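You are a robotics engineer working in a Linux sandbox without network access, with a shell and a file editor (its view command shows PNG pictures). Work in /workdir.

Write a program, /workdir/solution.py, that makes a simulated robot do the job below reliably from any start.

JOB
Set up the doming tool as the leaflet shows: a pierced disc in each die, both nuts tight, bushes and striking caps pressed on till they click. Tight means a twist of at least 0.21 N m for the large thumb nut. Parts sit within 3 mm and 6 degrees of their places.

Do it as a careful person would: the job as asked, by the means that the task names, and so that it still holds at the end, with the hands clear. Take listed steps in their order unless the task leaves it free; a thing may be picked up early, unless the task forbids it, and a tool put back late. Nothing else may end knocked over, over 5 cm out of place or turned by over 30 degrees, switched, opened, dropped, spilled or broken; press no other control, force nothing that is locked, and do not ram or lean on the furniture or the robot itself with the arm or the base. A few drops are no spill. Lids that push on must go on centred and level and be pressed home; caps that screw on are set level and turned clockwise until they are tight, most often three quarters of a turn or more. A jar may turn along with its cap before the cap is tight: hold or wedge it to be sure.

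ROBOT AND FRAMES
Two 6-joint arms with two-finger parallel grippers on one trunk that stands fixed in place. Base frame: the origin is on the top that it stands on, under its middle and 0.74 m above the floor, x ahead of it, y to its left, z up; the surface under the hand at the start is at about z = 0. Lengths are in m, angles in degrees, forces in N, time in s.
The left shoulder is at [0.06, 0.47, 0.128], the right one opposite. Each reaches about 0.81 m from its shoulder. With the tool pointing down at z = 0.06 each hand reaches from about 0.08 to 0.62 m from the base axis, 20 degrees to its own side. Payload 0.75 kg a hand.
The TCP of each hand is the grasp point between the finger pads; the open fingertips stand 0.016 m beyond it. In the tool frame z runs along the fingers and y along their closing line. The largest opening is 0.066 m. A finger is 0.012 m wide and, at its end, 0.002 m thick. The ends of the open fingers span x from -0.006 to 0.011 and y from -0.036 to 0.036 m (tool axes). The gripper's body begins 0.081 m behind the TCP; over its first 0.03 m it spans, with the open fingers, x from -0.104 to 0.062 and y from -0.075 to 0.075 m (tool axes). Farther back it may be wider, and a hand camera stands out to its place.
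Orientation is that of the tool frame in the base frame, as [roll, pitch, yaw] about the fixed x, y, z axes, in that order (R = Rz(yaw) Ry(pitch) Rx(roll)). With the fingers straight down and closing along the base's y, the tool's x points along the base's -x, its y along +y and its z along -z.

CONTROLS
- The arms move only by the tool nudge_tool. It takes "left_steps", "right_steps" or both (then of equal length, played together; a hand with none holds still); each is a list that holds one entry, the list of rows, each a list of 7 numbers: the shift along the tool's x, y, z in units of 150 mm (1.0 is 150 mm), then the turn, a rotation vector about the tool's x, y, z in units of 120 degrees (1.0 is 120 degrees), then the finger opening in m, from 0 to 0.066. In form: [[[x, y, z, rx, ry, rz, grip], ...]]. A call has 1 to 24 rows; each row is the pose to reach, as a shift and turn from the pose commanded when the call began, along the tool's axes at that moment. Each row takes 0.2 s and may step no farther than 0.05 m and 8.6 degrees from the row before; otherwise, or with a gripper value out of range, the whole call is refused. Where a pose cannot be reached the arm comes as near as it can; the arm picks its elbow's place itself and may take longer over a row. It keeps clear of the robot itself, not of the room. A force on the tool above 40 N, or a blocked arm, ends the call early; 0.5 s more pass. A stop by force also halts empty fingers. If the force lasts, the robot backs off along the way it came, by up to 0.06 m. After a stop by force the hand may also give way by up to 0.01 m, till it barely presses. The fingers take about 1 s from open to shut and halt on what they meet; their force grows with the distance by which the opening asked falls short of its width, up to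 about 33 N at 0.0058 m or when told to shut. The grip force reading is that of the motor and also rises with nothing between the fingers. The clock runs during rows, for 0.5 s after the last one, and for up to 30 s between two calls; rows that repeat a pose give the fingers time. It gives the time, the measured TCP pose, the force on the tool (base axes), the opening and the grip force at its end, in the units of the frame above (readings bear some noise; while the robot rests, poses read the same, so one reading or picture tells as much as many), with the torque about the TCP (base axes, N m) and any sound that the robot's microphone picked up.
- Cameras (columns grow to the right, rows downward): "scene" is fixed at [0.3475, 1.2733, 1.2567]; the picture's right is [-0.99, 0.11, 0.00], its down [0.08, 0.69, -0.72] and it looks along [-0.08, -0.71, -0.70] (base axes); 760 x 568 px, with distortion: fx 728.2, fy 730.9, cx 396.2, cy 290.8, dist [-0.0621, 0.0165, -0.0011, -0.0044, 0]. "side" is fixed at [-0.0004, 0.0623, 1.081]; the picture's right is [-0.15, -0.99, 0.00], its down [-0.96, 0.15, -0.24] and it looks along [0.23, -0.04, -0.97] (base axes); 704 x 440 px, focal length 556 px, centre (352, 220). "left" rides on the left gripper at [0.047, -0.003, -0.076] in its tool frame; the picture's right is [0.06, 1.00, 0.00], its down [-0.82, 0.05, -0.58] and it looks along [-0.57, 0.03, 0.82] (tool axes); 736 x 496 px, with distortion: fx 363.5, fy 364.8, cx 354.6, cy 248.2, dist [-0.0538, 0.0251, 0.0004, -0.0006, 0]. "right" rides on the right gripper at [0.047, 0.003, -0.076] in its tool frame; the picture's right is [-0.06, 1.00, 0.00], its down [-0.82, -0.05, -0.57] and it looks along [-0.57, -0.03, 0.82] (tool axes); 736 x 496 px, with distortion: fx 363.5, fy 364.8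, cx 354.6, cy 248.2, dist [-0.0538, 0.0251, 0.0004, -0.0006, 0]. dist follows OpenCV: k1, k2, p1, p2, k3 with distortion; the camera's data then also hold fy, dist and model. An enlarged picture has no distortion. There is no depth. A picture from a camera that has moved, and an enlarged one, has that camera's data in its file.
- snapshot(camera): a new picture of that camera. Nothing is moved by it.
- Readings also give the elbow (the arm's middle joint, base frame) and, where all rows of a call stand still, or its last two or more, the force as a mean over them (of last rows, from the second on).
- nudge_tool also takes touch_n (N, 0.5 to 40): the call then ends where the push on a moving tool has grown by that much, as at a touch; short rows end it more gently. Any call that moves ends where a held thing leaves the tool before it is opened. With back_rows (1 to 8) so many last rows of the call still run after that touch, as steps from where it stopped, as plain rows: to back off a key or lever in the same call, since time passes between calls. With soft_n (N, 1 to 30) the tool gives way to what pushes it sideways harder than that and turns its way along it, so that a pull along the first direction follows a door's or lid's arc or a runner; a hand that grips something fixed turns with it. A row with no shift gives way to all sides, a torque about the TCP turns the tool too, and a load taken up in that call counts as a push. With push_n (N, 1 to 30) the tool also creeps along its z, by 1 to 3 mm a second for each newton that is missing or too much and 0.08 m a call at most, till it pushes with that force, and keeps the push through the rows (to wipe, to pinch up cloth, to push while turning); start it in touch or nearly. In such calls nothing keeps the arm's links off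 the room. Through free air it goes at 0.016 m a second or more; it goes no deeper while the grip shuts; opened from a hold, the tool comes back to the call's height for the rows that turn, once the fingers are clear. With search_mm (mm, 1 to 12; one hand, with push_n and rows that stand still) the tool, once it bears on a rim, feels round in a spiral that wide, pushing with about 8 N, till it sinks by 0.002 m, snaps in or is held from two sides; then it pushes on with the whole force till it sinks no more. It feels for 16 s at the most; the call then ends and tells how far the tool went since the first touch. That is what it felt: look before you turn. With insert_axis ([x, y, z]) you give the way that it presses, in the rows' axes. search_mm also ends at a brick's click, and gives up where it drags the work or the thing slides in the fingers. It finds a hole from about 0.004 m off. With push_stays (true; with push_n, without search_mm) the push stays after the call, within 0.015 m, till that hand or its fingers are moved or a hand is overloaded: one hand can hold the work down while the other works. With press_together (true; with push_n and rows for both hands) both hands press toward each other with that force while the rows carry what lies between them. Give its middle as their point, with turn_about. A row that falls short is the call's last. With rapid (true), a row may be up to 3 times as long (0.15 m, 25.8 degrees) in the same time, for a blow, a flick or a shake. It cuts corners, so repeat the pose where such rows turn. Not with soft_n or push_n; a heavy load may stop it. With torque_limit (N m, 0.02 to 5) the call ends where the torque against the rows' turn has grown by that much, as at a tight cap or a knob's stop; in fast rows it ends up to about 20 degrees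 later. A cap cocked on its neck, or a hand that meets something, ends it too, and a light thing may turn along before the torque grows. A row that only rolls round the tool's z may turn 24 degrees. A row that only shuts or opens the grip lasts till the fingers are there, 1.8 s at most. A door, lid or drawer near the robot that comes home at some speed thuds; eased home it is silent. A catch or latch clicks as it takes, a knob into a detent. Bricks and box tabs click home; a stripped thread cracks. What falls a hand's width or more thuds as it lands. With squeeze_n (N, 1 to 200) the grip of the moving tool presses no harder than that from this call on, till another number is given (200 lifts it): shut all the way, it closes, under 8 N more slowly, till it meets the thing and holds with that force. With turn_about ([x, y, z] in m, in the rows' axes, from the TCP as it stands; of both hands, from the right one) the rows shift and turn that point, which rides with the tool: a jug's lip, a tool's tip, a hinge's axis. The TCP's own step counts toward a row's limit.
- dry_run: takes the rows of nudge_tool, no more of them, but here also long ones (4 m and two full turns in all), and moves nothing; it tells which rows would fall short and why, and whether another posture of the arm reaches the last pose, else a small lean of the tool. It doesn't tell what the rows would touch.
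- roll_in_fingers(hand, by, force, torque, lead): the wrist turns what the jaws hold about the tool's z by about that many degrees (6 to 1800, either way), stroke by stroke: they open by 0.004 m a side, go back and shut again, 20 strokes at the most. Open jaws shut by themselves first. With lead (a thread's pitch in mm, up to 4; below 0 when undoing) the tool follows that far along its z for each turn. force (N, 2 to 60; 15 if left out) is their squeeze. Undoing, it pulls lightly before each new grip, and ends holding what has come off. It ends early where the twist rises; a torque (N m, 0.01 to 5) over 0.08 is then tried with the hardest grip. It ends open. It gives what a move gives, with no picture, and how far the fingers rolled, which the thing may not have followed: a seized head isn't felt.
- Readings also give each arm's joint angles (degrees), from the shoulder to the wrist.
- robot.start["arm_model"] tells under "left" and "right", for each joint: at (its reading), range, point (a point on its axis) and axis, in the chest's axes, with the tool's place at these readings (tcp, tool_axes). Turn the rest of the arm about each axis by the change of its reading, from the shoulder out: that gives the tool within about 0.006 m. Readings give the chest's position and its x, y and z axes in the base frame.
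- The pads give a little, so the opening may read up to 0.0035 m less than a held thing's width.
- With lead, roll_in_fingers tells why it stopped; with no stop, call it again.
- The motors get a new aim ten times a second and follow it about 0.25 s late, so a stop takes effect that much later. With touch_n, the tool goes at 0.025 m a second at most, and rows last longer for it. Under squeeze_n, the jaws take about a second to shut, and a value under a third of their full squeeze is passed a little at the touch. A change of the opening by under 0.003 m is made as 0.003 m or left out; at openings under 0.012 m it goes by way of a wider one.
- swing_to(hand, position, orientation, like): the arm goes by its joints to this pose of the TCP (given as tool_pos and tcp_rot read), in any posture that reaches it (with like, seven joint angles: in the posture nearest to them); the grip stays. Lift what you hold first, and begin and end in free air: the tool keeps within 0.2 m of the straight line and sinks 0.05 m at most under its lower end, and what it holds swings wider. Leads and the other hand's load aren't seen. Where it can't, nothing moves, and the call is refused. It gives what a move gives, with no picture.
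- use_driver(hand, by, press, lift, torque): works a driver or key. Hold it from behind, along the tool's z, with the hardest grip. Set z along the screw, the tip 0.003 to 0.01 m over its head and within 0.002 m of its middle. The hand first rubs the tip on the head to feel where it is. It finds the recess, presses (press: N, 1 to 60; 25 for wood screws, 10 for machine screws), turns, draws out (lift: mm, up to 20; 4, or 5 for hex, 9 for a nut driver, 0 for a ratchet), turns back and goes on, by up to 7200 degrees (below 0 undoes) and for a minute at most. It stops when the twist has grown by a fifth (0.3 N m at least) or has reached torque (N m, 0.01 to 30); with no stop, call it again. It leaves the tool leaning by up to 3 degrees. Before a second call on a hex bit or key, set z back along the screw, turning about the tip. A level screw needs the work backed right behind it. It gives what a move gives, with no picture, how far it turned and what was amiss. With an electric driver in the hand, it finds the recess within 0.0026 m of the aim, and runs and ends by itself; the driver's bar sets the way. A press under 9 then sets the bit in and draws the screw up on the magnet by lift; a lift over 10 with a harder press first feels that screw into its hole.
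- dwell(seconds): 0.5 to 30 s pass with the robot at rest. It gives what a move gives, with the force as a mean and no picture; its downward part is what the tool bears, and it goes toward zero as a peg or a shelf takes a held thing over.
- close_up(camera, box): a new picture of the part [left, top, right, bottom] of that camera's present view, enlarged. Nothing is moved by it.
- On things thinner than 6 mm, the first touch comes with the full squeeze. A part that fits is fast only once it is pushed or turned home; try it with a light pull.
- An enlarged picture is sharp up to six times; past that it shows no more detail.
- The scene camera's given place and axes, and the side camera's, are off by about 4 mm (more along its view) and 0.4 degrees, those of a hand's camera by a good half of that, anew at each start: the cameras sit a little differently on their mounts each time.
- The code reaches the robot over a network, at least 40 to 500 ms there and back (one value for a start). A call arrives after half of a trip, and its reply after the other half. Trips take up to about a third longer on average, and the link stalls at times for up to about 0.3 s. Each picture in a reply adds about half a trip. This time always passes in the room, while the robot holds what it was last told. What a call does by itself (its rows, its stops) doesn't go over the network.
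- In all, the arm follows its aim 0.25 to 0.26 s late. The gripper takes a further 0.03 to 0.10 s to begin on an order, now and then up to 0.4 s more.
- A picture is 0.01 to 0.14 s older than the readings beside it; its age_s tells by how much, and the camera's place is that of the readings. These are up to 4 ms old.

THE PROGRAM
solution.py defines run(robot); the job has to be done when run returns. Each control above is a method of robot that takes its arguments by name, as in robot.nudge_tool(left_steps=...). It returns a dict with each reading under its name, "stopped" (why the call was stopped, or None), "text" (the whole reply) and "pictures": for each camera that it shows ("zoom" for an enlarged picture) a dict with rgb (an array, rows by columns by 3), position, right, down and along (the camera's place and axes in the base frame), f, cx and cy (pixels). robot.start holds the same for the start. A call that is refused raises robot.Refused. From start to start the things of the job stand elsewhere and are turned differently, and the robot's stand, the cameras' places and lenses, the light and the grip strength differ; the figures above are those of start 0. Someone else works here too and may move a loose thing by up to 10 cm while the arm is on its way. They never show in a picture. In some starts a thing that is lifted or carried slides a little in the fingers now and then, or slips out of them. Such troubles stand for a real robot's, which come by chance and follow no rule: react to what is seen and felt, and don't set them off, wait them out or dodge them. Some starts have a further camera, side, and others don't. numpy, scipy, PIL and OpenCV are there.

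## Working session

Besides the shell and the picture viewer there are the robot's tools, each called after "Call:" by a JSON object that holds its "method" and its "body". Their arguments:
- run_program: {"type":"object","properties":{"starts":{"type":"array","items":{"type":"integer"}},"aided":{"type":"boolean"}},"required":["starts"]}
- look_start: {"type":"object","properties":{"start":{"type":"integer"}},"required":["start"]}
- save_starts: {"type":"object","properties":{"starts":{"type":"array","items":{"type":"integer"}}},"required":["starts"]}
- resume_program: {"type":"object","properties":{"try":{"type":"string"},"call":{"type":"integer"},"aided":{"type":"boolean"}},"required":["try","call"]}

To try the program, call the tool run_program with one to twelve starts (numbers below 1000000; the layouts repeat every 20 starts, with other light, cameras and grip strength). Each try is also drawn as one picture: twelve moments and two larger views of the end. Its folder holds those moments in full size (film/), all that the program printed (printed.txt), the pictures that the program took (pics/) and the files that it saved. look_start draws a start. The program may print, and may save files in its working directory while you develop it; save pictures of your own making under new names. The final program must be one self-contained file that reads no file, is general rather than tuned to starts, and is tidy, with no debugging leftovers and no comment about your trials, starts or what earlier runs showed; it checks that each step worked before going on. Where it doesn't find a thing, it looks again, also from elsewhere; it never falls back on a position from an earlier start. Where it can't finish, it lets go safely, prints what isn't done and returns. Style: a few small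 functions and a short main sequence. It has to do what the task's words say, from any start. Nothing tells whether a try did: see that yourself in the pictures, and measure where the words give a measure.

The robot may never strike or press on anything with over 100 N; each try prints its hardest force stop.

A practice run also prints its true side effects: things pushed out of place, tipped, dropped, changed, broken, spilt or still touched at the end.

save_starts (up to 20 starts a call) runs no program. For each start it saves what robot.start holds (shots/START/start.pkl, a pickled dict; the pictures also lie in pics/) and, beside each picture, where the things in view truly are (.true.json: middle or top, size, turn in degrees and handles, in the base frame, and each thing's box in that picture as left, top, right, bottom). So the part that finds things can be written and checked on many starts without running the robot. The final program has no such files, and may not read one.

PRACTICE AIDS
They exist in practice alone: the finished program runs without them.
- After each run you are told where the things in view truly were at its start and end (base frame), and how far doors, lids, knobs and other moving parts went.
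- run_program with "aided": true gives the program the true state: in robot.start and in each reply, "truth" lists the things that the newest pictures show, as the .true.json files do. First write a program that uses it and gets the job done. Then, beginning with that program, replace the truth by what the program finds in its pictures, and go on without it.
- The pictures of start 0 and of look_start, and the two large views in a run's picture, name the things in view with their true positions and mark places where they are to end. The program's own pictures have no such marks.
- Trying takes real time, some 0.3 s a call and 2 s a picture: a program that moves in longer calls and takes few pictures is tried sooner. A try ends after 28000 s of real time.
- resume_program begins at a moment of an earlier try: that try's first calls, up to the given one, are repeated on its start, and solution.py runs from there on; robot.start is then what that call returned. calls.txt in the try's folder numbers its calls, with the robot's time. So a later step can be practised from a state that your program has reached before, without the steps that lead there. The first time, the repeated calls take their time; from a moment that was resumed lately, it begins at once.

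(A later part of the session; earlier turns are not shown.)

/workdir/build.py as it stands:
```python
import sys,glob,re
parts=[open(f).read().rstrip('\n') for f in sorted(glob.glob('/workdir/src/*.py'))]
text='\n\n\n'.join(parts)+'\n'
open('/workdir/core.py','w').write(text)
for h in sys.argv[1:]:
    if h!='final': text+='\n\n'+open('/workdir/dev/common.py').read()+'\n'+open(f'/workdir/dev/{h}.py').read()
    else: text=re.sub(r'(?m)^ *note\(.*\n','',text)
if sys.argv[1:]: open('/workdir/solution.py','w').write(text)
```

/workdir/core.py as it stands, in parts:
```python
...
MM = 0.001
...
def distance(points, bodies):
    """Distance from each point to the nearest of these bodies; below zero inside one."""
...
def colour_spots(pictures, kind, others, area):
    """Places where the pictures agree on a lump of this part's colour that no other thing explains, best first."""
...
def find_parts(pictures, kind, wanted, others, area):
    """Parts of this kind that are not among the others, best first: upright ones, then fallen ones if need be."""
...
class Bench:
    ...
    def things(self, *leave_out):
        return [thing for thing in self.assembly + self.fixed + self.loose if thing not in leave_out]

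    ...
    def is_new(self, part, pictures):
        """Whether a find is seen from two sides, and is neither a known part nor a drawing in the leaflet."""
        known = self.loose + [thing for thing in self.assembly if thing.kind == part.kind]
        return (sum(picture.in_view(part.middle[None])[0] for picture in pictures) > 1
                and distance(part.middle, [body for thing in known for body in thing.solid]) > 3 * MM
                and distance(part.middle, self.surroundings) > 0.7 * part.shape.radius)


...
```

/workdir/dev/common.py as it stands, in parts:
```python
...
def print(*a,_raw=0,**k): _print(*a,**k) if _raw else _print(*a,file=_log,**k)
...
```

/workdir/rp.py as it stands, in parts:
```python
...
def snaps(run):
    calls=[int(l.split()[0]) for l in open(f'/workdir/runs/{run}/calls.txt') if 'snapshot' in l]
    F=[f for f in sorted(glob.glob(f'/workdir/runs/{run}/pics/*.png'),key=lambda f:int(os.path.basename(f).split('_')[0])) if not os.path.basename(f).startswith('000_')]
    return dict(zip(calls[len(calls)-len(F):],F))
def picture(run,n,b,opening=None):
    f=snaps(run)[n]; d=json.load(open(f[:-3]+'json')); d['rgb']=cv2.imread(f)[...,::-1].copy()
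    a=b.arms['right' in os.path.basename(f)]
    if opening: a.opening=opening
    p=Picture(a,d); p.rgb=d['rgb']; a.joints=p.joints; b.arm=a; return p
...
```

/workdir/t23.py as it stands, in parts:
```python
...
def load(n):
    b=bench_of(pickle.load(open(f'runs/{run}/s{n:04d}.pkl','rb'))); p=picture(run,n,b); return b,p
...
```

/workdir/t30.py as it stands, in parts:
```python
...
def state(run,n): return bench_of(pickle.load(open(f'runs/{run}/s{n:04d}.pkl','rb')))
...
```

View /workdir/v/a.png

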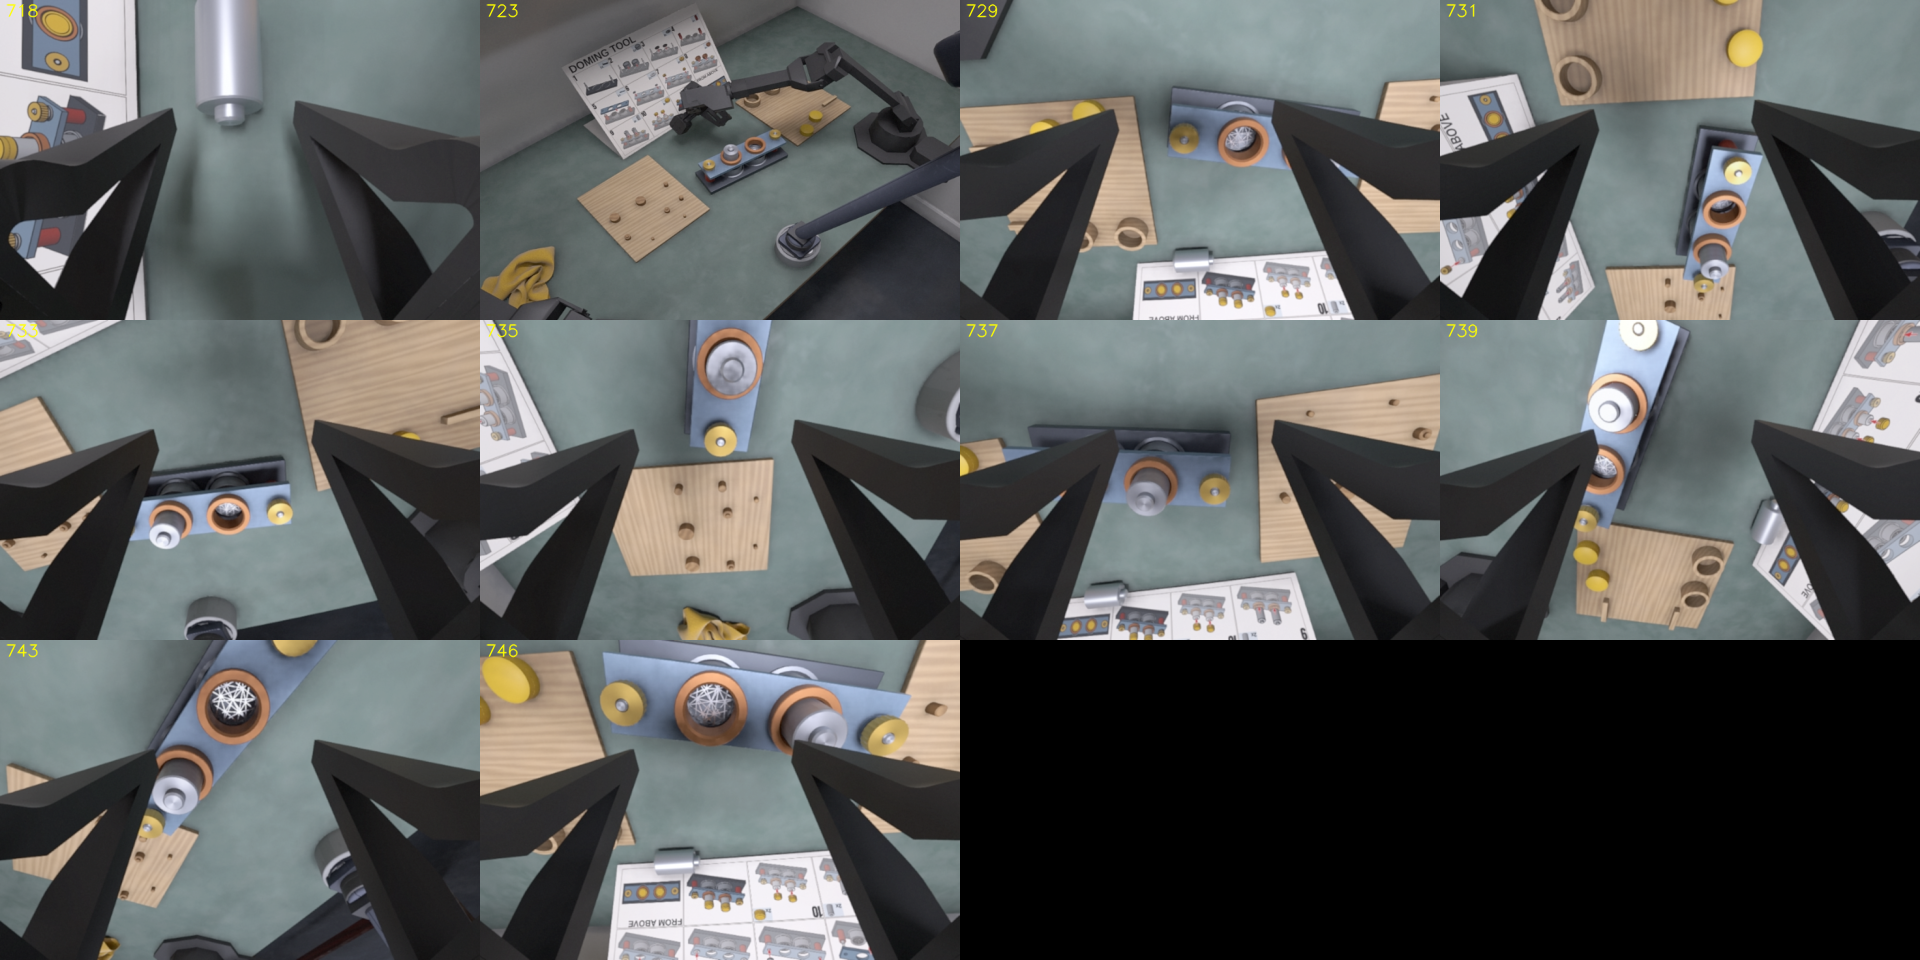

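```bash
cd /workdir; cat fr.py t30.py; cat src/60_find.py; cat t37.py
```

```text
from rp import *
def surveyed(run):
    b=ck('044_start42',40); b.fixed=b.loose=b.assembly=[]
    d0={s:json.load(open(f'/workdir/runs/{run}/pics/000_{s}.json')) for s in('left','right')}
    for a in b.arms: a.offset=np.zeros(6); a.mount=a.given_mount; a.opening=0.0659
    S=sorted(snaps(run))[:14]; P=[picture(run,n,b) for n in S]; found={}
    for arm in b.arms[::-1]: found[arm]=calibrate_arm(arm,[p for p in P if p.arm is arm])
    (left,bolster),(right,_)=L=[found[a] for a in b.arms]
    join_arms(b.arms,L,P); print('fit',calibrate_joints(P,[left,right,bolster],(4,3,2)))
    b.assembly=[bolster]; b.loose=[]
    b.fixed=[left,right]+[Thing(k,bd.frame@pose(position=np.array([x,y,9])*MM)) for bd in(left,right) for k,x,y in FIXTURES[bd.kind]]
    return b,P
def show(items,w=480,cols=3,zoom=False):
    O=[]
    for p,things,label in items:
        o=cv2.resize((255*(p.rgb/255.)**.7).astype(np.uint8),None,fx=2,fy=2,interpolation=cv2.INTER_CUBIC)
        for t in things:
            Q,_=p.outline(t.shape,t.frame,[u for u in things if u is not t])
            if len(Q):
                for u,v in (p.pixels(apply(inv(p.camera)@t.frame,Q))+.5)*2-.5: cv2.circle(o,(int(u*16),int(v*16)),24,(0,255,0),-1,cv2.LINE_AA,4)
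        if zoom: o=o[:640,256:1216]
        o=cv2.resize(o,(w,w*2//3),interpolation=cv2.INTER_AREA); cv2.putText(o,label,(5,16),0,0.5,(255,255,0),1,cv2.LINE_AA); O.append(o)
    while len(O)%cols: O.append(np.zeros_like(O[0]))
    cv2.imwrite('/workdir/v/a.png',np.vstack([np.hstack(O[i:i+cols]) for i in range(0,len(O),cols)])[...,::-1])
from fr import *
import core,sys; core.note=lambda *a:None
def flipped(p,seen,others):
    shifts=np.arange(-9,10)[:,None]*MM*seen.frame[:3,2]
    return close_pose([p],seen.kind,seen.either_way_up[1:],shifts,others,spread(2,2,1.5))
def events(run):
    for l in open(f'runs/{run}/log.txt'):
        w=l.split()
        if len(w)>4 and w[0].isdigit() and w[4] in('check','hand') and w[3] in('punch','die','nut','bush','cap'): yield int(w[0]),w[3],w[4]
def state(run,n): return bench_of(pickle.load(open(f'runs/{run}/s{n:04d}.pkl','rb')))
if __name__=='__main__':
  R=[]
  for run in sorted(glob.glob('runs/04[3-68]_*'))[int(sys.argv[1])::2]:
    run=os.path.basename(run); S=sorted(snaps(run)); last=None
    for n,kind,what in events(run):
        if n not in S or not os.path.exists(f'runs/{run}/s{n:04d}.pkl'): continue
        b=state(run,n); p=picture(run,n,b)
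        if what=='hand':
            if last==(kind,what) : continue
            try: see_in_hand(b,p)
            except Setback: continue
            p=p.unmasked(); others=(); seen=close_pose([p],kind,[b.held.frame],ORIGIN[None],(),spread(.5,.5,.5))
        else:
            prev=state(run,S[S.index(n)-1]); gone=[t for t in prev.loose if t.kind==kind and not any(np.allclose(t.middle,u.middle) for u in b.loose)]
            if not gone: last=(kind,what); continue
            others=b.things(); seen=close_pose([p],kind,[gone[0].frame],box_of_shifts(7,1),others,spread(2,1,1.5,2))
        last=(kind,what); f=flipped(p,seen,others)
        R.append((run,n,kind,what,round(np.arccos(np.clip(seen.frame[2,2],-1,1))/DEG),seen.score,f.score,seen.evidence,f.evidence))
  pickle.dump(R,open(f'v/flip{sys.argv[1]}.pkl','wb'))
# ---------------------------------------------------------------- finding parts

REVERSIBLE = "sleeve", "washer", "disc", "plate"
FLAT = "disc", "washer"
SURE = 1.15
LOOKALIKES = ("bolster", "die", "punch", "disc", "washer"), ("cap", "nut"), ("sleeve",), ("bush",)
GOOD_LOOK = {"die": 0.48, "punch": 0.48, "disc": 0.45, "washer": 0.55}


def with_axis(shape, axis, middle):
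    """The pose of a turned part with this axis and middle."""
    tip = np.arccos(np.clip(axis[2], -1, 1)) * unit(np.cross(Z, axis) + 1e-9 * X)
    return pose(turn(tip), middle) @ pose(position=-shape.middle)


def colour_match(pictures, thing, others):
    """The share of the part's body that shows the part's colour in the pictures."""
    points, total, count = apply(thing.frame, thing.shape.flesh), 0, 3
    for picture in pictures:
        seen = points[picture.in_view(points, others)]
        pixels = picture.pixels(apply(inv(picture.camera), seen))
        total += likeness(picture, sample(picture.image, pixels), thing.kind).sum() if len(seen) else 0
        count += len(seen)
    return total / count


def piercing(pictures, disc, others):
    """How thickly the pictures show edges on the face of a disc."""
    points, values = apply(disc.frame, box_of_shifts(12, 2)), [np.zeros(20)]
    for picture in pictures:
        seen = points[picture.in_view(points, others)]
        if len(seen):
            values.append(sample(picture.edge_tensor, picture.pixels(apply(inv(picture.camera), seen)))[:, ::2].sum(1))
    return np.concatenate(values).mean()


def colour_spots(pictures, kind, others, area):
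    """Places where the pictures agree on a lump of this part's colour that no other thing explains, best first."""
    shape, step = SHAPES[kind], 0.004
    grid = table_grid(*area, np.arange(0.003, 0.02 + max(shape.height, shape.radius), 0.006), step)
    alike = [other for other in others if any(other.kind in family and kind in family for family in LOOKALIKES)]
    share, count = mosaic(pictures, grid.reshape(len(grid), -1, 3), kind, alike)
    share = (share * np.minimum(count / 2.5, 1)).reshape(grid.shape[:3])
    width = shape.radius / step
    lump = gaussian_filter(share, (0.6 * width, 0.6 * width, 0.6), mode="nearest")
    lump -= 0.8 * gaussian_filter(share, (1.6 * width, 1.6 * width, 0.6), mode="nearest")
    peaks = (lump == maximum_filter(lump, (int(1.5 * width) | 1,) * 2 + (30,))) & (lump > 0.06)
    return grid[peaks][np.argsort(-lump[peaks])]


def best_pose(pictures, kind, frames, shifts, others, tries=1, doubt=None):
    """Of these poses, each shifted about, the one that fits the pictures best.

    The part's `score` is above 1 where edges and colour surely bear it out; `evidence` weighs it against rivals."""
    shape, scored, parts = SHAPES[kind], [], []
    doubt = spread(3, 2, 0.5 if kind in FLAT else 5) if doubt is None else doubt
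    for frame in frames:
        scores = scan(pictures, shape, frame, shifts, others)
        scored.append((scores.max(), shifted(frame, shifts[scores.argmax()])))
    for _, frame in sorted(scored, key=lambda pair: -pair[0])[:tries]:
        for reaches in (4, 3), (2, 1.5):
            frame, sharp = fit(pictures, shape, frame, doubt, others, reaches)
        part = Thing(kind, frame)
        part.edges = (sharp + scan(pictures, shape, frame, ORIGIN[None], others)[0]) / 2 / GOOD_LOOK.get(kind, 0.6)
        part.score = part.edges * min(1, 0.3 + colour_match(pictures, part, others) / 0.6)
        if kind == "disc":
            part.score *= min(1, piercing(pictures, part, others) / 0.5)
        part.evidence = (part.score - 0.6) * sum(len(p.outline(shape, frame, others)[0]) for p in pictures)
        parts.append(part)
    return best(parts)


def close_pose(pictures, kind, frames, shifts, others, doubt, tries=1):
    """The best pose of a part that is expected here and seen from near by. Glare may have spoilt its colour."""
    part = best_pose(pictures, kind, frames, shifts, others, tries, doubt)
    part.score = max(part.score, 0.75 * part.edges)
    if kind == "disc":
        match_lattice(pictures[0], part, others, doubt)
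    if kind == "punch" and part.score > 0.8 and lacks_spigot(pictures[0], part, others):
        part.frame = part.either_way_up[1] @ pose(position=3.4 * MM * Z)
    return part


def lacks_spigot(picture, punch, others):
    """Whether a punch plainly shows its smooth dome at the end where its spigot ought to be."""
    (points, tangents), seen = picture.outline(punch.shape, punch.frame, others), inv(picture.camera) @ punch.frame
    spigot = (points[:, 2] > 61.5 * MM) & (norm(points[:, :2], axis=1) < 9 * MM)
    points, tangents = apply(seen, points[spigot]), tangents[spigot] @ seen[:3, :3].T
    return len(points) > 40 and picture.edge_score(points, tangents, box_of_shifts(1.5, 0.5)).max() < 0.22 * len(points)


def fine_detail(image):
    return np.float32(image) - cv2.GaussianBlur(np.float32(image), (0, 0), 2)


def match_lattice(picture, disc, others, doubt):
    """Pin a disc down by its bars, as its thin rim is easily mistaken for an edge of the die."""
    spins, matches = turn(np.arange(0, 360, 4)[:, None] * DEG * Z), []
    drawings = [fine_detail(cv2.polylines(np.zeros((77, 77), np.uint8), np.int32(32 * (BARS @ spin[:2, :2].T + 19)),
                                          False, 255, 1, cv2.LINE_AA, 4)) for spin in spins]
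    for side, lean in product(disc.either_way_up, (-5 * DEG, 0, 5 * DEG)):
        side = nudged(side, np.r_[ORIGIN, lean * picture.camera[:3, 0]])
        pixels = picture.pixels(apply(inv(picture.camera) @ side, box_of_shifts(25, 0.5, [0.45]))).reshape(101, 101, 2)
        face = np.tanh(fine_detail(sample(picture.image, pixels)) / 0.05) * sample(picture.clear, pixels)[..., None]
        for spin, drawing in zip(spins, drawings):
            match = norm([cv2.matchTemplate(face[..., band], drawing, cv2.TM_CCORR_NORMED) for band in (0, 2)], axis=0)
            y, x = np.unravel_index(match.argmax(), match.shape)
            matches.append((match.max() * (1 - abs(lean)), side @ pose(spin, np.array([x - 12, y - 12, 0]) * MM / 2)))
    score, frame = max(matches, key=lambda pair: pair[0])
    doubt = np.c_[doubt, np.r_[ORIGIN, 2 * DEG * frame[:3, 2]]]
    frame, _ = fit([picture], LATTICE, frame, doubt, others, (2, 2, 2, 1.5))
    disc.score, disc.frame = score / 0.4, in_line(disc, frame[:3, 2], apply(frame, disc.shape.middle))


def best(parts):
    return max(parts, key=lambda part: part.evidence)


def outdoes(rival, part):
    """Whether a rival pose fits clearly better. Thin parts seldom lean, and their outline tells little of it."""
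    return rival.evidence > part.evidence + abs(part.evidence) * (0.4 if part.kind in FLAT else 0.05)


def tipped(shape, axis, middle, leans):
    """Poses about this middle with the axis tipped to all sides by these angles, some 20 degrees apart."""
    base = with_axis(shape, axis, middle)[:3, :3]
    return [with_axis(shape, base @ turn(around * Z) @ turn(lean * DEG * Y) @ Z, middle) for lean in leans
            for around in np.linspace(0, 2 * np.pi, round(1 + 18 * np.sin(lean * DEG)), endpoint=False)]


def polish(pictures, part, others):
    """The part's pose, after trying whether it truly leans otherwise or lies the other way round."""
    for _ in range(3):
        axis, shifts = part.frame[:3, 2], box_of_shifts(4, 2, (-2.5, 0, 2.5, 5))
        rivals = [best_pose(pictures, part.kind, tipped(part.shape, axis, part.middle, (12, 24)), shifts, others, 3)]
        if part.kind not in REVERSIBLE:
            flipped = tipped(part.shape, -axis, part.middle, (0,))
            rivals.append(best_pose(pictures, part.kind, flipped, box_of_shifts(10, 2), others))
        if not outdoes(best(rivals), part):
            break
        part = best(rivals)
    return part


def floors(spot, kind, others):
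    """The heights at which a part near this spot may stand."""
    tops = {0.0}
    for thing in others:
        if thing.shape.block is not None or thing.kind == kind + " stand":
            top = thing.frame[2, 3] + thing.solid[0][3] * 2
            if distance(np.r_[spot[:2], top], thing.solid[:1]) < 0.02:
                tops.add(round(top, 3))
    return sorted(tops)


def perches(pictures, kind, others):
    """The likeliest poses, by edges alone, of a part that has fallen on the bolster or on the plate."""
    scored, shifts, bodies = [], box_of_shifts(10, 2), [body for thing in others for body in thing.solid]
    for slab in (thing for thing in others if thing.kind in ("bolster", "plate")):
        length, width, height = slab.shape.block[1]
        tiles = table_grid((0.01 - length, length), (0.01 - width, width), height, 0.02).reshape(-1, 3)
        for spot in apply(slab.frame, tiles):
            scores = scan(nearest(pictures, spot), SHAPES[kind], pose(position=spot), shifts, others)
            scores *= distance(spot + shifts + 5 * MM * Z, bodies) > MM
            scored.append((scores.max(), *spot + shifts[scores.argmax()]))
    return [pose(position=spot) for _, *spot in sorted(scored)[-4:]]


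def nearest(pictures, spot):
    return sorted(pictures, key=lambda picture: -picture.nearness(spot))[:4]


def find_parts(pictures, kind, wanted, others, area):
    """Parts of this kind that are not among the others, best first: upright ones, then fallen ones if need be."""
    def sure():
        return apart([part for part in parts if part.score > SURE])

    spots, parts = colour_spots(pictures, kind, others, area)[:wanted + 5], []
    for spot in spots:
        frames = [pose(position=[*spot[:2], z]) for z in floors(spot, kind, others)]
        part = best_pose(nearest(pictures, spot), kind, frames, box_of_shifts(12, 2), others)
        parts.append(polish(nearest(pictures, spot), part, others) if part.score > 0.9 else part)
    for index, spot in enumerate(spots):
        if len(sure()) < wanted and not any(distance(spot, part.solid) < 5 * MM for part in sure()):
            near, floor = nearest(pictures, spot), max(z for z in floors(spot, kind, others) if z < spot[2])
            frames = tipped(SHAPES[kind], Z, spot, (22, 45, 68, 90, 115, 150, 180)[:4 if kind in REVERSIBLE else 7])
            frames = [shifted(frame, (floor - Thing(kind, frame).lowest) * Z) for frame in frames]
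            lying = best_pose(near, kind, frames, box_of_shifts(12, 3, (-4, 0, 4, 8)), others, 5)
            lying = polish(near, lying, others) if lying.score > 0.65 else lying
            parts[index] = lying if outdoes(lying, parts[index]) else parts[index]
    for frame in perches(pictures, kind, others) if len(sure()) < wanted else ():
        parts.append(best_pose(nearest(pictures, frame[:3, 3]), kind, [frame], box_of_shifts(4, 2), others))
    return apart([part for part in parts if part.score > 0.85])


def find_plate(pictures, y_range):
    """The guide plate, on its rails, on the table or aslant between them; none if it isn't there."""
    plates = []
    for height, doubt in (0.021, spread(4, 2, 1, 3)), (0.008, spread(5, 8, 6, 3)):
        plate = find_slab(pictures, "plate", y_range, np.arange(0, 180, 4) * DEG, height)
        for reaches in (12, 8), (8, 5), (3, 2):
            plate.frame, plate.score = fit(pictures, plate.shape, plate.frame, doubt, reaches=reaches)
        plates += [plate] * int(plate.score > 0.4)
    return apart(plates)


def apart(parts):
    """These parts, best first, without those that overlap a better one."""
    kept = []
    for part in sorted(parts, key=lambda part: -part.score):
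        if all(distance(apply(part.frame, part.shape.flesh), other.solid).min() > 0 for other in kept):
            kept.append(part)
    return kept


def in_line(part, line, middle):
    """The part's pose, moved to this middle and tipped a little so that its axis runs along this line."""
    axis = part.frame[:3, 2]
    return pose(turn(np.cross(axis, np.sign(axis @ line) * line)), middle) @ shifted(part.frame, -part.middle)


def levelled(part):
    """The part's pose, set quite upright if it is nearly so: then it stands on something flat."""
    return in_line(part, Z, part.middle) if tilt(part.frame) < 4 * DEG else part.frame
import glob,re,collections,numpy as np
N=collections.Counter(); F=collections.Counter(); ex=collections.defaultdict(list)
LEE=dict(die=3.5,disc=3.5,sleeve=12,plate=4.5,washer=6,nut=5,bush=4,punch=8,cap=3.5)
for f in sorted(glob.glob('runs/04[3-8]_*/log.txt')+glob.glob('runs/050*/log.txt')):
    kind=None
    for l in open(f):
        w=l.split()
        if len(w)>4 and w[3]=='leg': kind=w[4]; stage='STAGE' in l
        if len(w)>4 and w[3]=='lowered' and kind and not stage:
            P=re.findall(r'\[(\S+) (\S+) (\S+)\](-?\d+)',l); P=np.array(P,float); N[kind]+=1
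            if P[-1,2]>=LEE[kind]: F[kind]+=1; ex[kind].append(f[6:8]+'_'+f[14:17].strip('/')+' '+w[0]+w[2]+' '+' '.join('(%.0f,%.0f,%.0f)%d'%tuple(p) for p in P[-5:]))
print({k:(F[k],N[k]) for k in N})
for k in ('punch',): print('\n'.join(ex[k][:40]))
```

```bash
cd /workdir; cat src/20_arm.py src/85_fasten.py; cat dev/common.py | head -150; cat dev/e53.py
```

```text
# ---------------------------------------------------------------- arms

UPPER_ARM, FOREARM, HAND_LENGTH = np.array([0.05955, 0, 0.3]), 0.3, 0.2
JOINT_LOW = np.array([-170, -100, 27, -150, 15, -166]) * DEG
JOINT_HIGH = np.array([170, 66, 172, 150, 120, 166]) * DEG
STIFFNESS = np.array([43, 252, 249, 10.4, 37, 10.4])
SLACK = np.array([0.31, 0.12, 0.46, 0.13, 0.12, 0.3]) * DEG
STRETCHED = 55 * DEG
WIDE_OPEN = 0.066


class Setback(Exception):
    """A step went wrong in a way that calls for a new look and a new try."""


class Arm:
    """One arm. Poses are true ones: `offset` holds what the joints truly have beyond their readings."""

    def __init__(self, robot, side):
        self.robot, self.side, self.sign = robot, side, 1 if side == "left" else -1
        self.shoulder = np.add(robot.start["arm_model"][side]["point"][1], robot.start["chest position"])
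        self.offset = np.zeros(6)
        self.grip, self.load, self.heard = WIDE_OPEN, 0, ""
        self.take(robot.start)
        self.forget_aim()
        self.given_mount = inv(self.forward(self.joints)) @ camera_pose(robot.start["pictures"][side])
        self.mount = self.given_mount

    def frames(self, q):
        """Axis and place of each joint, and the tool's pose."""
        rotation, place, axes, places = LEVEL, self.shoulder, [], []
        links = ORIGIN, UPPER_ARM, FOREARM * X, ORIGIN, ORIGIN, HAND_LENGTH * X
        turns = turn(np.array([Z, Y, Y, X, Y, X]) * (q - [0, 0, np.pi / 2, 0, 0, 0])[:, None])
        for axis, step, link in zip((Z, Y, Y, X, Y, X), turns, links):
            axes.append(rotation @ axis)
            places.append(place)
            rotation = rotation @ step
            place = place + rotation @ link
        return np.array(axes), np.array(places), pose(rotation @ [Z, Y, -X], place)

    def forward(self, q):
        return self.frames(q)[2]

    def inverse(self, tool):
        """Joint angles for a tool pose, elbow up; the arm is stretched out where it can't reach."""
        wrist = tool[:3, 3] - HAND_LENGTH * tool[:3, 2] - self.shoulder
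        upper, span = norm(UPPER_ARM), norm(wrist)
        corner = np.arccos(np.clip((span ** 2 - upper ** 2 - FOREARM ** 2) / (2 * upper * FOREARM), -1, 1))
        rise = np.arcsin(wrist[2] / span) + np.arctan2(FOREARM * np.sin(corner), upper + FOREARM * np.cos(corner))
        bend, azimuth = np.arctan2(UPPER_ARM[0], UPPER_ARM[2]), np.arctan2(wrist[1], wrist[0])
        w = (turn(azimuth * Z) @ turn((corner - rise) * Y)).T @ tool[:3, :3] @ [-Z, Y, X]
        return np.array([azimuth, np.pi / 2 - rise - bend, corner + bend, np.arctan2(w[1, 0], -w[2, 0]),
                         np.arccos(np.clip(w[0, 0], -1, 1)), np.arctan2(w[0, 1], w[0, 2])])

    def margin(self, tool):
        """How far the joints are from the ends of their useful range at this pose."""
        q = self.inverse(tool)
        return min((q - JOINT_LOW).min(), (JOINT_HIGH - q).min())

    def sag(self, q, push=ORIGIN):
        """How far the aim must lead the joints to bear the arm's weight and load, and to give this push."""
        axes, places, tool = self.frames(q)
        torque, push = np.zeros(6), push + self.load * Z
        for joints, point, force in ((2, places[2], 5.2 * Z), (3, places[3], 4.0 * Z),
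                                     (6, apply(tool, np.array([0, 0, -0.13])), 4.5 * Z), (6, tool[:3, 3], push)):
            torque[:joints] += (axes * np.cross(point - places, force)).sum(1)[:joints]
        return torque / STIFFNESS

    def take(self, reply):
        axes = Rotation.from_euler("xyz", reply[self.side + "_tcp_rot"], degrees=True).as_matrix()
        self.joints = self.inverse(pose(axes, reply[self.side + "_tool_pos"]))
        self.opening, self.stopped = reply[self.side + "_opening"], reply.get("stopped") or ""
        self.force, self.torque = np.array(reply[self.side + "_ft_force"]), np.array(reply[self.side + "_torque"])
        self.heard += str(reply.get("heard", ""))

    def forget_aim(self):
        """Guess the motors' aim anew, after the robot has moved it by itself."""
        self.aim = self.joints + self.sag(self.joints)

    @property
    def tool(self):
        return self.forward(self.joints + self.offset)

    def path(self, start, goal, step):
        """Joint readings along a straight line, with the wrist turning the way its joints allow."""
        q0, q1 = self.inverse(start), self.inverse(goal)
        swing = max(abs(q1 - q0)[3:].max(), norm(turn_vector(goal[:3, :3] @ start[:3, :3].T)))
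        count = int(max(norm(goal[:3, 3] - start[:3, 3]) / step, swing / (7 * DEG))) + 1
        return [self.inverse(pose(self.forward(q0 + t * (q1 - q0))[:3, :3], (1 - t) * start[:3, 3] + t * goal[:3, 3]))
                - self.offset for t in np.arange(1, count + 1) / count]

    def slack(self, q):
        """How far the aim must lead each joint to overcome its friction."""
        return SLACK + abs(self.sag(q)) * [0, 0.49, 0, 0, 0, 0]

    def move(self, *goals, step=0.04, push=ORIGIN, free=True):
        """Go through these poses, leading each joint by its sag and friction."""
        aims, before, last, start = [], self.joints, self.joints, self.tool
        lead = np.clip((self.aim - before - self.sag(before)) / self.slack(before), -1, 1)
        for goal in goals:
            for q in self.path(start, goal, step):
                moving = abs(q - last) > 0.04 * DEG
                lead, last = np.where(moving, np.sign(q - last), lead), np.where(moving, q, last)
                aims.append(q + self.sag(q, push) + lead * self.slack(q))
            start = goal
        self.send(aims + aims[-1:])
        if free:
            resting, slack = self.joints + self.sag(self.joints), self.slack(self.joints)
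            slid = lead * (self.joints - before) > 0.15 * DEG
            self.aim += 0.6 * slid * (resting + lead * slack - self.aim)
            self.aim = np.clip(self.aim, resting - slack, resting + slack)

    def creep(self, place, point=ORIGIN, free=True):
        """Lower a point that rides with the tool to a place. The wrist, which has least friction, steers sideways."""
        q = self.inverse(shifted(self.tool, min(0, (place - apply(self.tool, point))[2]) * Z))
        axes, places, tool = self.frames(q)
        levers = np.cross(axes, apply(tool, point) - places)[3:5, :2]
        q[3:5] += np.linalg.solve(levers @ levers.T + 1e-4 * np.eye(2), levers @ (place - apply(tool, point))[:2])
        self.move(self.forward(q), step=0.004, free=free)

    def settle(self, place, point=ORIGIN, tolerance=0.7 * MM):
        """Creep till the point is that near to the place; halfway at first, as the joints may slip too far."""
        for _ in range(5):
            error = apply(self.tool, point) - place
            if norm(error[:2]) < tolerance and error[2] < tolerance:
                break
            self.creep(place + (error[2] > 5 * MM) * min(error[2] / 2, 4 * MM) * Z, point)

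    def look(self):
        reply = self.robot.snapshot(camera=self.side)
        self.heard += str(reply.get("heard", ""))
        return Picture(self, reply["pictures"][self.side])

    def send(self, aims, patience=6, **options):
        """Play joint aims as rows of nudge_tool. Stretched out, the arm's own friction can stop it: then go on."""
        rows = [self.aim]
        for aim in aims:
            change = inv(self.forward(rows[-1])) @ self.forward(aim)
            count = int(max(norm(change[:3, 3]) / 0.047, norm(turn_vector(change[:3, :3])) / (8.2 * DEG))) + 1
            rows += list(np.linspace(rows[-1], aim, count + 1)[1:])
        batch, back, before = rows[1:25], inv(self.forward(self.aim)), self.tool
        steps = [back @ self.forward(aim) for aim in batch]
        steps = [np.r_[s[:3, 3] / 0.15, turn_vector(s[:3, :3]) / (120 * DEG), self.grip].tolist() for s in steps]
        try:
            self.play(steps, batch[-1], **options)
            rest = rows[25:]
        except Setback:
            patience -= 1 if norm((self.tool - before)[:3, 3]) > 3 * MM else 3
            if patience < 0 or "force" not in self.stopped or self.joints[2] > STRETCHED:
                raise
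            rest = rows[norm(np.array(batch) - self.aim, axis=1).argmin() + 1:]
        if rest:
            self.send(rest, patience, **options)

    def play(self, steps, aim, **options):
        try:
            self.take(self.robot.nudge_tool(**{self.side + "_steps": [steps]}, **options))
        except self.robot.Refused as refusal:
            raise Setback(refusal) from refusal
        self.aim = aim.copy()
        if self.stopped:
            self.forget_aim()
            if "torque grew" not in self.stopped:
                raise Setback(self.stopped)

    def roll(self, angle, step=22 * DEG, **options):
        """Turn the last joint alone."""
        angles = np.linspace(0, angle, int(abs(angle) / step) + 2)[1:]
        steps = [[0, 0, 0, 0, 0, each / (120 * DEG), self.grip] for each in angles]
        self.play(steps, self.aim + angle * np.eye(6)[5], **options)

    def bear_down(self, force):
        """Press straight down by this much more."""
        change = self.sag(self.joints, -force * Z) - self.sag(self.joints)
        self.send([self.aim + share * change for share in (0.4, 0.7, 1, 1)])

    def set_grip(self, opening, squeeze=200):
        self.grip = float(np.clip(opening, 0, WIDE_OPEN))
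        self.send([self.aim], squeeze_n=squeeze)


def camera_pose(picture):
    axes = np.array([picture["right"], picture["down"], picture["along"]]).T
    return pose(turn(turn_vector(axes)), picture["position"])
# ---------------------------------------------------------------- fastening

STROKE = 140 * DEG
NUT_GRIP = np.array([0.3, 0, 20]) * MM
PRESS_TIPS = np.array([6, 0, 16.6]) * MM
PRESS_SPANS = {"bush": 0.044, "cap": 0.012}
DIE_TOP = 47.5


def hover_upright(bench, point, wrist, opening):
    """Bring the hand that best reaches this point over it, fingers straight down, with this wrist angle."""
    def over(arm):
        return pose(hand_axes(arm.inverse(pose(hand_axes(0), point))[0] - wrist), point)

    bench.use(max(bench.arms, key=lambda arm: min(arm.margin(over(arm)), 15 * DEG) + 3 * DEG * (arm is bench.arm)))
    bench.arm.grip = opening
    bench.travel(over(bench.arm))
    return bench.arm


def see_nut(bench, nut):
    """Find the nut anew. Sideways, the whole assembly tells its place best, unless the two plainly disagree."""
    pictures = [bench.arm.look()]
    bench.see_assembly(pictures, behind=[nut])
    shifts = box_of_shifts(6, 1, np.arange(-3, 2))
    seen = close_pose(pictures, "nut", [nut.frame], shifts, bench.things(nut), spread(1, 2, 0.5))
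    note("check", bench.arm, nut, seen.frame, seen.score)
    if seen.score < 0.65:
        raise Setback("it isn't on its post")
    off = (seen.frame - nut.frame)[:3, 3]
    nut.frame = shifted(nut.frame, off * (Z if norm(off[:2]) < 2.5 * MM else 1))


def screw_down(arm, nut, lean_on):
    """One clockwise stroke, if the fingers shut centred on the nut. Returns the twist that it then resists."""
    arm.settle(nut.frame[:3, 3], NUT_GRIP)
    arm.set_grip(0)
    if abs(apply(inv(arm.tool), nut.frame[:3, 3]) - NUT_GRIP)[0] > 1.8 * MM:
        return 0
    arm.bear_down(lean_on)
    arm.roll(STROKE - arm.aim[5], 12 * DEG, torque_limit=0.2)
    twists = [0]
    if arm.stopped:
        for _ in range(3):
            arm.roll(3 * DEG)
            twists.append(-arm.tool[:3, 2] @ arm.torque)
    else:
        arm.bear_down(-lean_on)
    note("stroke", arm, nut, None, twists)
    return np.mean(twists[-2:])


def tighten(bench, nut, home):
    """Turn the nut down its post, stroke by stroke, till it sits on the washer and resists a full twist."""
    arm, twist = hover_upright(bench, nut.frame[:3, 3] + 0.04 * Z, -STROKE, open_for("nut")), 0
    for _ in range(18):
        see_nut(bench, nut)
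        gap = nut.frame[2, 3] - home[2, 3]
        if twist > 0.38 and gap < 2 * MM:
            return
        twist = screw_down(arm, nut, 3 * (gap > 5 * MM))
        arm.set_grip(open_for("nut"))
        arm.move(aligned_upright(arm.tool, nut.frame[:3, 3] + 0.032 * Z), step=0.012)
        arm.roll(-STROKE - arm.aim[5])
    raise Setback("it doesn't get tight")


def aligned_upright(tool, point):
    return pose(hand_axes(np.arctan2(tool[1, 0], tool[0, 0]) + np.pi), point)


def touch(arm, place):
    """Set the fingertips down lightly on this place."""
    arm.move(shifted(arm.tool, place + 0.01 * Z - apply(arm.tool, PRESS_TIPS)), step=0.012)
    arm.settle(place + 0.004 * Z, PRESS_TIPS)
    arm.creep(place - 0.002 * Z, PRESS_TIPS, free=False)


def centre_disc(bench, x):
    """Slide a disc that lies on the die's rim into the recess, by closing the fingertips on it from two sides."""
    for wrist in 0, 90 * DEG:
        arm = hover_upright(bench, bench.place(x, DIE_TOP + 40)[:3, 3], wrist, 0.05)
        bench.see_assembly([arm.look()])
        touch(arm, bench.place(x, DIE_TOP)[:3, 3])
        arm.set_grip(0.041)
        arm.set_grip(0.05)
        arm.move(shifted(arm.tool, 0.04 * Z), step=0.015)


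def press(bench, part, home):
    """Press the part home with the fingertips till it clicks, or till it is home under the hardest press."""
    top = (part.shape.height - 0.0005) * Z
    arm = hover_upright(bench, part.frame[:3, 3] + top + 0.04 * Z, 0, PRESS_SPANS[part.kind])
    follow(bench, arm.look(), part)
    touch(arm, part.frame[:3, 3] + top)
    for _ in range(9):
        note("press", arm, None, part.frame[:3, 3] + top, PRESS_TIPS)
        if clicked(bench) or norm(arm.force) > 32:
            break
        arm.bear_down(4)
    gap = apply(arm.tool, PRESS_TIPS)[2] - home[2, 3] - top[2]
    pressed_hard = arm.force[2] > 28 and gap < 1.2 * MM
    arm.move(shifted(arm.tool, 0.04 * Z), step=0.015)
    if not clicked(bench) and not pressed_hard:
        raise Setback("it hasn't clicked")


def clicked(bench):
    return any(word in arm.heard for arm in bench.arms for word in ("snap", "click"))
import pickle, time, os, json, sys, traceback
np.set_printoptions(precision=1, suppress=True, linewidth=200)
_log=open('log.txt','w',buffering=1); _print=print
_moves=open('moves.txt','w',buffering=1)
def print(*a,_raw=0,**k): _print(*a,**k) if _raw else _print(*a,file=_log,**k)
class Limit(Exception): pass
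class Spy:
    def __init__(s, robot, n=0): s.r=robot; s.n=n; s.start=robot.start; s.Refused=robot.Refused; s.last=None; s.t=0
    def __getattr__(s, k):
        f=getattr(s.r,k)
        def g(**kw):
            if s.n>DEV.get('limit',1700) and not DEV.get('over'): DEV['over']=1; raise Limit('dev call limit')
            s.n+=1; r=f(**kw); s.last=r; s.t=r.get('t',s.t)
            if r.get('stopped') and 'torque grew' not in r['stopped']:
                d=DEV['bench'].arm.side; print('   STOP',s.n,k,r['stopped'][:70],r[d+'_tool_pos'],r[d+'_ft_force'],r[d+'_joint angles'])
                s.n+=1; cv2.imwrite('o%04d_stop.jpg'%s.n,s.r.snapshot(camera='scene')['pictures']['scene']['rgb'][...,::-1])
            if k=='nudge_tool' and DEV['bench']:
                d=DEV['bench'].arm.side; print(s.n,len(kw[d+'_steps'][0]),r[d+'_tool_pos'],r[d+'_tcp_rot'],r[d+'_ft_force'],r[d+'_joint angles'],r[d+'_opening'],file=_moves,_raw=1)
            if r.get('heard'): print('   HEARD',s.n,r['heard'])
            if k=='snapshot': DEV['rgb']=r['pictures'][kw['camera']]['rgb']; DEV['truth']=r.get('truth')
            return r
        return g
DEV=dict(pic=None,k=0,bench=None,spy=None,truth=None,all=[])
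_look=Arm.look
def look(self):
    p=DEV['pic']=_look(self); DEV['drawn']=None; p.rgb=DEV['rgb']; p.n=DEV['spy'].n; dump(DEV['bench'],'s%04d.pkl'%p.n); DEV['all']=DEV['all'][-13:]+[p]; return p
Arm.look=look
def overlay(things, tag, p=None):
    if p is not None and p is not DEV['pic']: DEV['pic']=p; DEV['drawn']=None
    p=DEV['pic']
    if DEV['drawn'] is None:
        DEV['drawn']=(255*(p.rgb/255.)**.7).astype(np.uint8); DEV['drawn']=cv2.resize(DEV['drawn'],None,fx=2,fy=2,interpolation=cv2.INTER_CUBIC); DEV['name']='o%04d_%s.jpg'%(p.n,tag)
    o=DEV['drawn']
    for t,others,col in things:
        P,_=p.outline(t.shape,t.frame,others)
        if len(P):
            for u,v in (p.pixels(apply(inv(p.camera)@t.frame,P))+.5)*2-.5: cv2.circle(o,(int(u*16),int(v*16)),16,col,-1,cv2.LINE_AA,4)
    cv2.imwrite(DEV['name'],o[...,::-1],[1,80])
def f1(v): return '['+' '.join('%.1f'%x for x in v)+']'
def diff(a,b): return '%s%s'%(f1((b[:3,3]-a[:3,3])/MM),f1(turn_vector(b[:3,:3]@a[:3,:3].T)/DEG))
def note(what, arm, part, frame=None, score=None):
    b=DEV['bench']; head=' %4d %4.0fs %s %s %s'%(DEV['spy'].n,DEV['spy'].t,arm.side[0] if arm else '-',getattr(part,'kind',''),what)
    if what in('seat','check'):
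        print(head,diff(part.frame,frame),'%.2f'%score); overlay([(Thing(part.kind,frame),b.things(part),(0,255,0))],what+part.kind)
    elif what=='hand':
        g=inv(arm.tool)@frame; g0=inv(b.grasp); print(head,diff(g0,g),'%.2f %.2f'%tuple(r.score for r in score),'SLID' if frame is score[1].frame else ''); overlay([(Thing(part.kind,frame),[],(0,255,0))],what+part.kind)
    elif what=='assembly':
        print(head,diff(part.frame,frame),'%.2f'%score); T=[Thing(t.kind,frame@inv(part.frame)@t.frame) for t in b.assembly]
        overlay([(t,[u for u in T if u is not t]+b.loose+[b.held]*bool(b.held),(255,0,255)) for t in T],what)
    elif what=='bare': print(head,'%.2f'%score)
    elif what=='grip': print(head,'open %.1f'%(arm.opening/MM),f1((arm.tool[:3,3]-part.frame[:3,3])/MM))
    elif what in('lower','press','lowered'):
        DEV['low']=DEV.get('low','')+' %s%.0f'%(f1((apply(arm.tool,score)-frame)/MM),arm.force[2])
        if what!='lower': print(head,DEV.pop('low'),'%.1f'%(arm.opening/MM))
    elif what=='stroke': print(head,f1((arm.tool[:3,3]-part.frame[:3,3])/MM),round(arm.joints[5]/DEG),f1(np.array(score[1:])*100))
    elif what=='leg':
        if arm: print(head,part.part.kind,f1(part.part.middle/MM),'lean %.0f'%(np.arccos(np.clip(part.frame[2,2],-1,1))/DEG),'tool %.0f pitch %.0f cost %.1f'%(tilt(part.tool)/DEG,tilt(inv(part.frame)@part.tool)/DEG,part.cost),'' if part.goal is frame else 'STAGE '+f1(part.goal[:3,3]/MM)+f1(part.goal[:3,2]))
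    elif what=='found':
        print(head,' '.join('%s%s%s%.2f'%(t.kind[:3],(t.middle/MM).round().astype(int).tolist(),'T%.0f:'%(np.arccos(np.clip(t.frame[2,2],-1,1))/DEG) if t.frame[2,2]<.997 else '',getattr(t,'score',0)) for t in b.loose).replace(', ',','),'MISSING %s'%list(filter(b.missing,PARTS)) if list(filter(b.missing,PARTS)) else '')
        for p in DEV['all'][-(14 if DEV['spy'].n<45 else 6):]: overlay([(t,[],(0,255,0)) for t in b.loose],'found',p)
def save(b,tag):
    dump(b,'ck%04d.pkl'%DEV['spy'].n); print('== checkpoint',DEV['spy'].n,tag,time.strftime('%X'))
def dump(b,name):
    st=dict(held=b.held and (b.held.kind,b.held.frame),grasp=b.grasp,truth=DEV['truth'],arms=[{k:v for k,v in a.__dict__.items() if k!='robot'} for a in b.arms],active=b.arms.index(b.arm),done=DEV['done'],**{k:[(t.kind,t.frame) for t in getattr(b,k)] for k in('fixed','loose','assembly')})
    pickle.dump(st,open(name,'wb'))
def begin(robot):
    cfg=json.load(open('/workdir/dev/resume.json')) if robot.start.get('t',0)>0 else None
    spy=DEV['spy']=Spy(robot,cfg['call'] if cfg else 0); DEV['done']=0
    if not cfg:
        b=DEV['bench']=Bench(spy); b.survey(); save(b,'survey'); return b
    f='/workdir/runs/%s/ck%04d.pkl'%(cfg['try'],cfg['call']); st=pickle.load(open(f if os.path.exists(f) else f.replace('/ck','/s'),'rb')); b=DEV['bench']=Bench.__new__(Bench); b.arms=[]; b.held=b.grasp=None; b.tried=[]; DEV['done']=st['done']
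    for d in st['arms']: a=Arm.__new__(Arm); a.__dict__=d; a.robot=spy; b.arms.append(a)
    b.arm=b.arms[st['active']]
    for k in('fixed','loose','assembly'): setattr(b,k,[Thing(*t) for t in st[k]])
    return b
def run(robot):
    b=begin(robot); todo=[(step,x) for step in STEPS for x in step.xs]
    lim=json.load(open('/workdir/dev/resume.json')).get('upto',99)
    try:
        while DEV['done']<min(len(todo),lim):
            install(b,*todo[DEV['done']]); DEV['done']+=1; save(b,todo[DEV['done']-1][0].kind)
        print('DONE')
    except (Setback,Limit) as e: print('GAVE UP',e)
    withdraw(b)
_pick=pick
def turn_over(bench,part,lean):
    ways=ways_to_pick(bench,part); goals=[]
    for spot in [f[:3,3]*[1,1,0] for f in resting_places(bench,part,False)]:
        for a in ([0] if lean==180 else range(0,360,45)):
            ax=-Z if lean==180 else np.array([np.cos(a*DEG),np.sin(a*DEG),0]); f=with_axis(part.shape,ax,spot); goals.append(shifted(f,-Thing(part.kind,f).lowest*Z))
    leg=min((best_leg(bench,ways,g,0.03) for g in goals),key=lambda l:l.cost); print('TURN',lean,leg.cost)
    if leg.arm: _pick(bench,leg); set_down(bench,leg.goal)
def pick(bench,leg):
    kind=leg.part.kind
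    if DEV.get(kind): return _pick(bench,leg)
    if kind=='plate':
        DEV[kind]=1; g=inv(leg.frame)@leg.tool; s=(-1)**DEV['seed']
        leg=leg._replace(tool=leg.tool@pose(turn(s*22*DEG*Y),PAD)@pose(position=-PAD)); _pick(bench,leg); bench.grasp=g; print('SWUNG plate',s); return
    if kind=='punch' and leg.frame[2,2]<.5:
        DEV[kind]=1; leg.part.frame=leg.part.either_way_up[1]@pose(position=3.4*MM*Z); print('FLIPPED belief'); raise Setback('dev flip')
    if kind=='cap':
        DEV[kind]=1; turn_over(bench,leg.part,90); turn_over(bench,leg.part,180); bench.loose.remove(leg.part); print('TURNED cap',DEV['spy'].n); raise Setback('dev cap')
    return _pick(bench,leg)
_run=run
def run(robot):
    DEV['limit']=1250; DEV['seed']=int(abs(robot.start['left_tool_pos'][0]*1e4)+abs(robot.start['right_tool_pos'][1]*1e4))
    _run(robot)
```

```bash
cd /workdir; python3 build.py >/dev/null; cat > t38.py <<'E'
from t30 import *
run='051_start131'
b=state(run,739); print('far edge',b.far_edge, b.fixed[0].frame[:3,3], b.fixed[1].frame[:3,3])
for S in ([729,731,733,735,737,739],sorted(n for n in snaps(run) if 746<n<=759),sorted(n for n in snaps(run) if 759<n<=775),sorted(n for n in snaps(run) if 775<n<=791),sorted(n for n in snaps(run) if 890<n<=906)):
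    P=[picture(run,n,b) for n in S]
    left,right=b.fixed[:2]
    area = (0.07, b.far_edge + 0.025), (right.frame[1, 3] - 0.28, left.frame[1, 3] + 0.26)
    print(S,(colour_spots(P,'punch',b.things(),area)[:6]/MM).round().tolist())
    for t in find_parts(P,'punch',1,b.things(),area): print('  ',t.middle/MM,t.frame[:3,2].round(2),t.score,b.is_new(t,P),distance(t.middle,b.surroundings))
E
python3 t38.py; python3 - <<'E'
import json,glob
d=json.load(open(glob.glob('/workdir/shots/*/pics/000_scene.true.json')[0]))
print([ (t.get('name'),t.get('middle') or t.get('top'),t.get('size')) for t in (d if isinstance(d,list) else d.get('things',d))][:40])
E
```

```text
far edge 0.4674421166957674 [ 0.34  0.18 -0.  ] [ 0.34 -0.37 -0.  ]
[729, 731, 733, 735, 737, 739] [[490.0, -206.0, 27.0], [490.0, 46.0, 57.0], [490.0, -42.0, 57.0], [490.0, -122.0, 69.0], [70.0, 6.0, 75.0], [102.0, -42.0, 87.0]]
   [ 497.99 -190.37   16.51] [ 0.02  1.   -0.04] 1.1290385362479773 False -0.009971387073727023
   [ 510.   -133.71   27.68] [ 0.61  0.55 -0.57] 0.9028756894789793 False -0.01505654716430016
[749, 751, 753, 755, 757, 759] [[490.0, -210.0, 21.0], [486.0, -158.0, 33.0], [458.0, -158.0, 69.0], [462.0, -118.0, 87.0], [490.0, 58.0, 57.0], [490.0, -26.0, 51.0]]
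   [ 496.81 -189.93   17.87] [ 0.    1.   -0.02] 1.0617164059688509 False -0.008270707236382069
[765, 767, 769, 771, 773, 775] [[458.0, -70.0, 87.0], [490.0, 78.0, 57.0], [490.0, -14.0, 63.0], [490.0, -170.0, 27.0], [90.0, 70.0, 87.0], [70.0, 2.0, 69.0]]
   [ 496.9  -166.     30.02] [-0.28 -0.05 -0.96] 1.1690300129554814 False -0.0024613488566360697
[781, 783, 785, 787, 789, 791] [[142.0, -446.0, 21.0], [490.0, -202.0, 21.0], [470.0, -134.0, 81.0], [490.0, -54.0, 45.0], [94.0, -114.0, 87.0], [70.0, -90.0, 75.0]]
   [ 496.52 -188.76   15.84] [-0.08  1.    0.01] 1.019894022311255 False -0.00900527846897875
   [505.03 -40.11  31.37] [ 0.46 -0.67 -0.58] 0.9348965264075906 False -0.008921753794855658
[896, 898, 900, 902, 904, 906] [[490.0, 86.0, 51.0], [458.0, -62.0, 87.0], [490.0, -14.0, 63.0], [490.0, -34.0, 57.0], [490.0, -158.0, 27.0], [86.0, 70.0, 81.0]]
   [ 489.62 -162.93   28.63] [ 0.37 -0.37 -0.85] 1.1301031894832332 False 0.0032298939064090426
[('die bolster', None, [0.24, 0.08, 0.091]), ('guide plate', None, [0.228, 0.058, 0.01]), ('cup die', None, [0.056, 0.056, 0.03]), ('pierced disc', None, [0.041, 0.041, 0.001]), ('post sleeve', None, [0.023, 0.024, 0.042]), ('thick washer', None, [0.023, 0.024, 0.004]), ('doming punch', None, [0.036, 0.036, 0.07]), ('cup die', None, [0.056, 0.056, 0.03]), ('pierced disc', None, [0.041, 0.041, 0.001]), ('post sleeve', None, [0.023, 0.024, 0.042]), ('thick washer', None, [0.023, 0.024, 0.004]), ('doming punch', None, [0.036, 0.036, 0.07]), ('large thumb nut', None, [0.029, 0.029, 0.015]), ('guide bush', None, [0.051, 0.051, 0.022]), ('striking cap', None, [0.038, 0.038, 0.019]), ('large thumb nut', None, [0.029, 0.029, 0.015])]
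```

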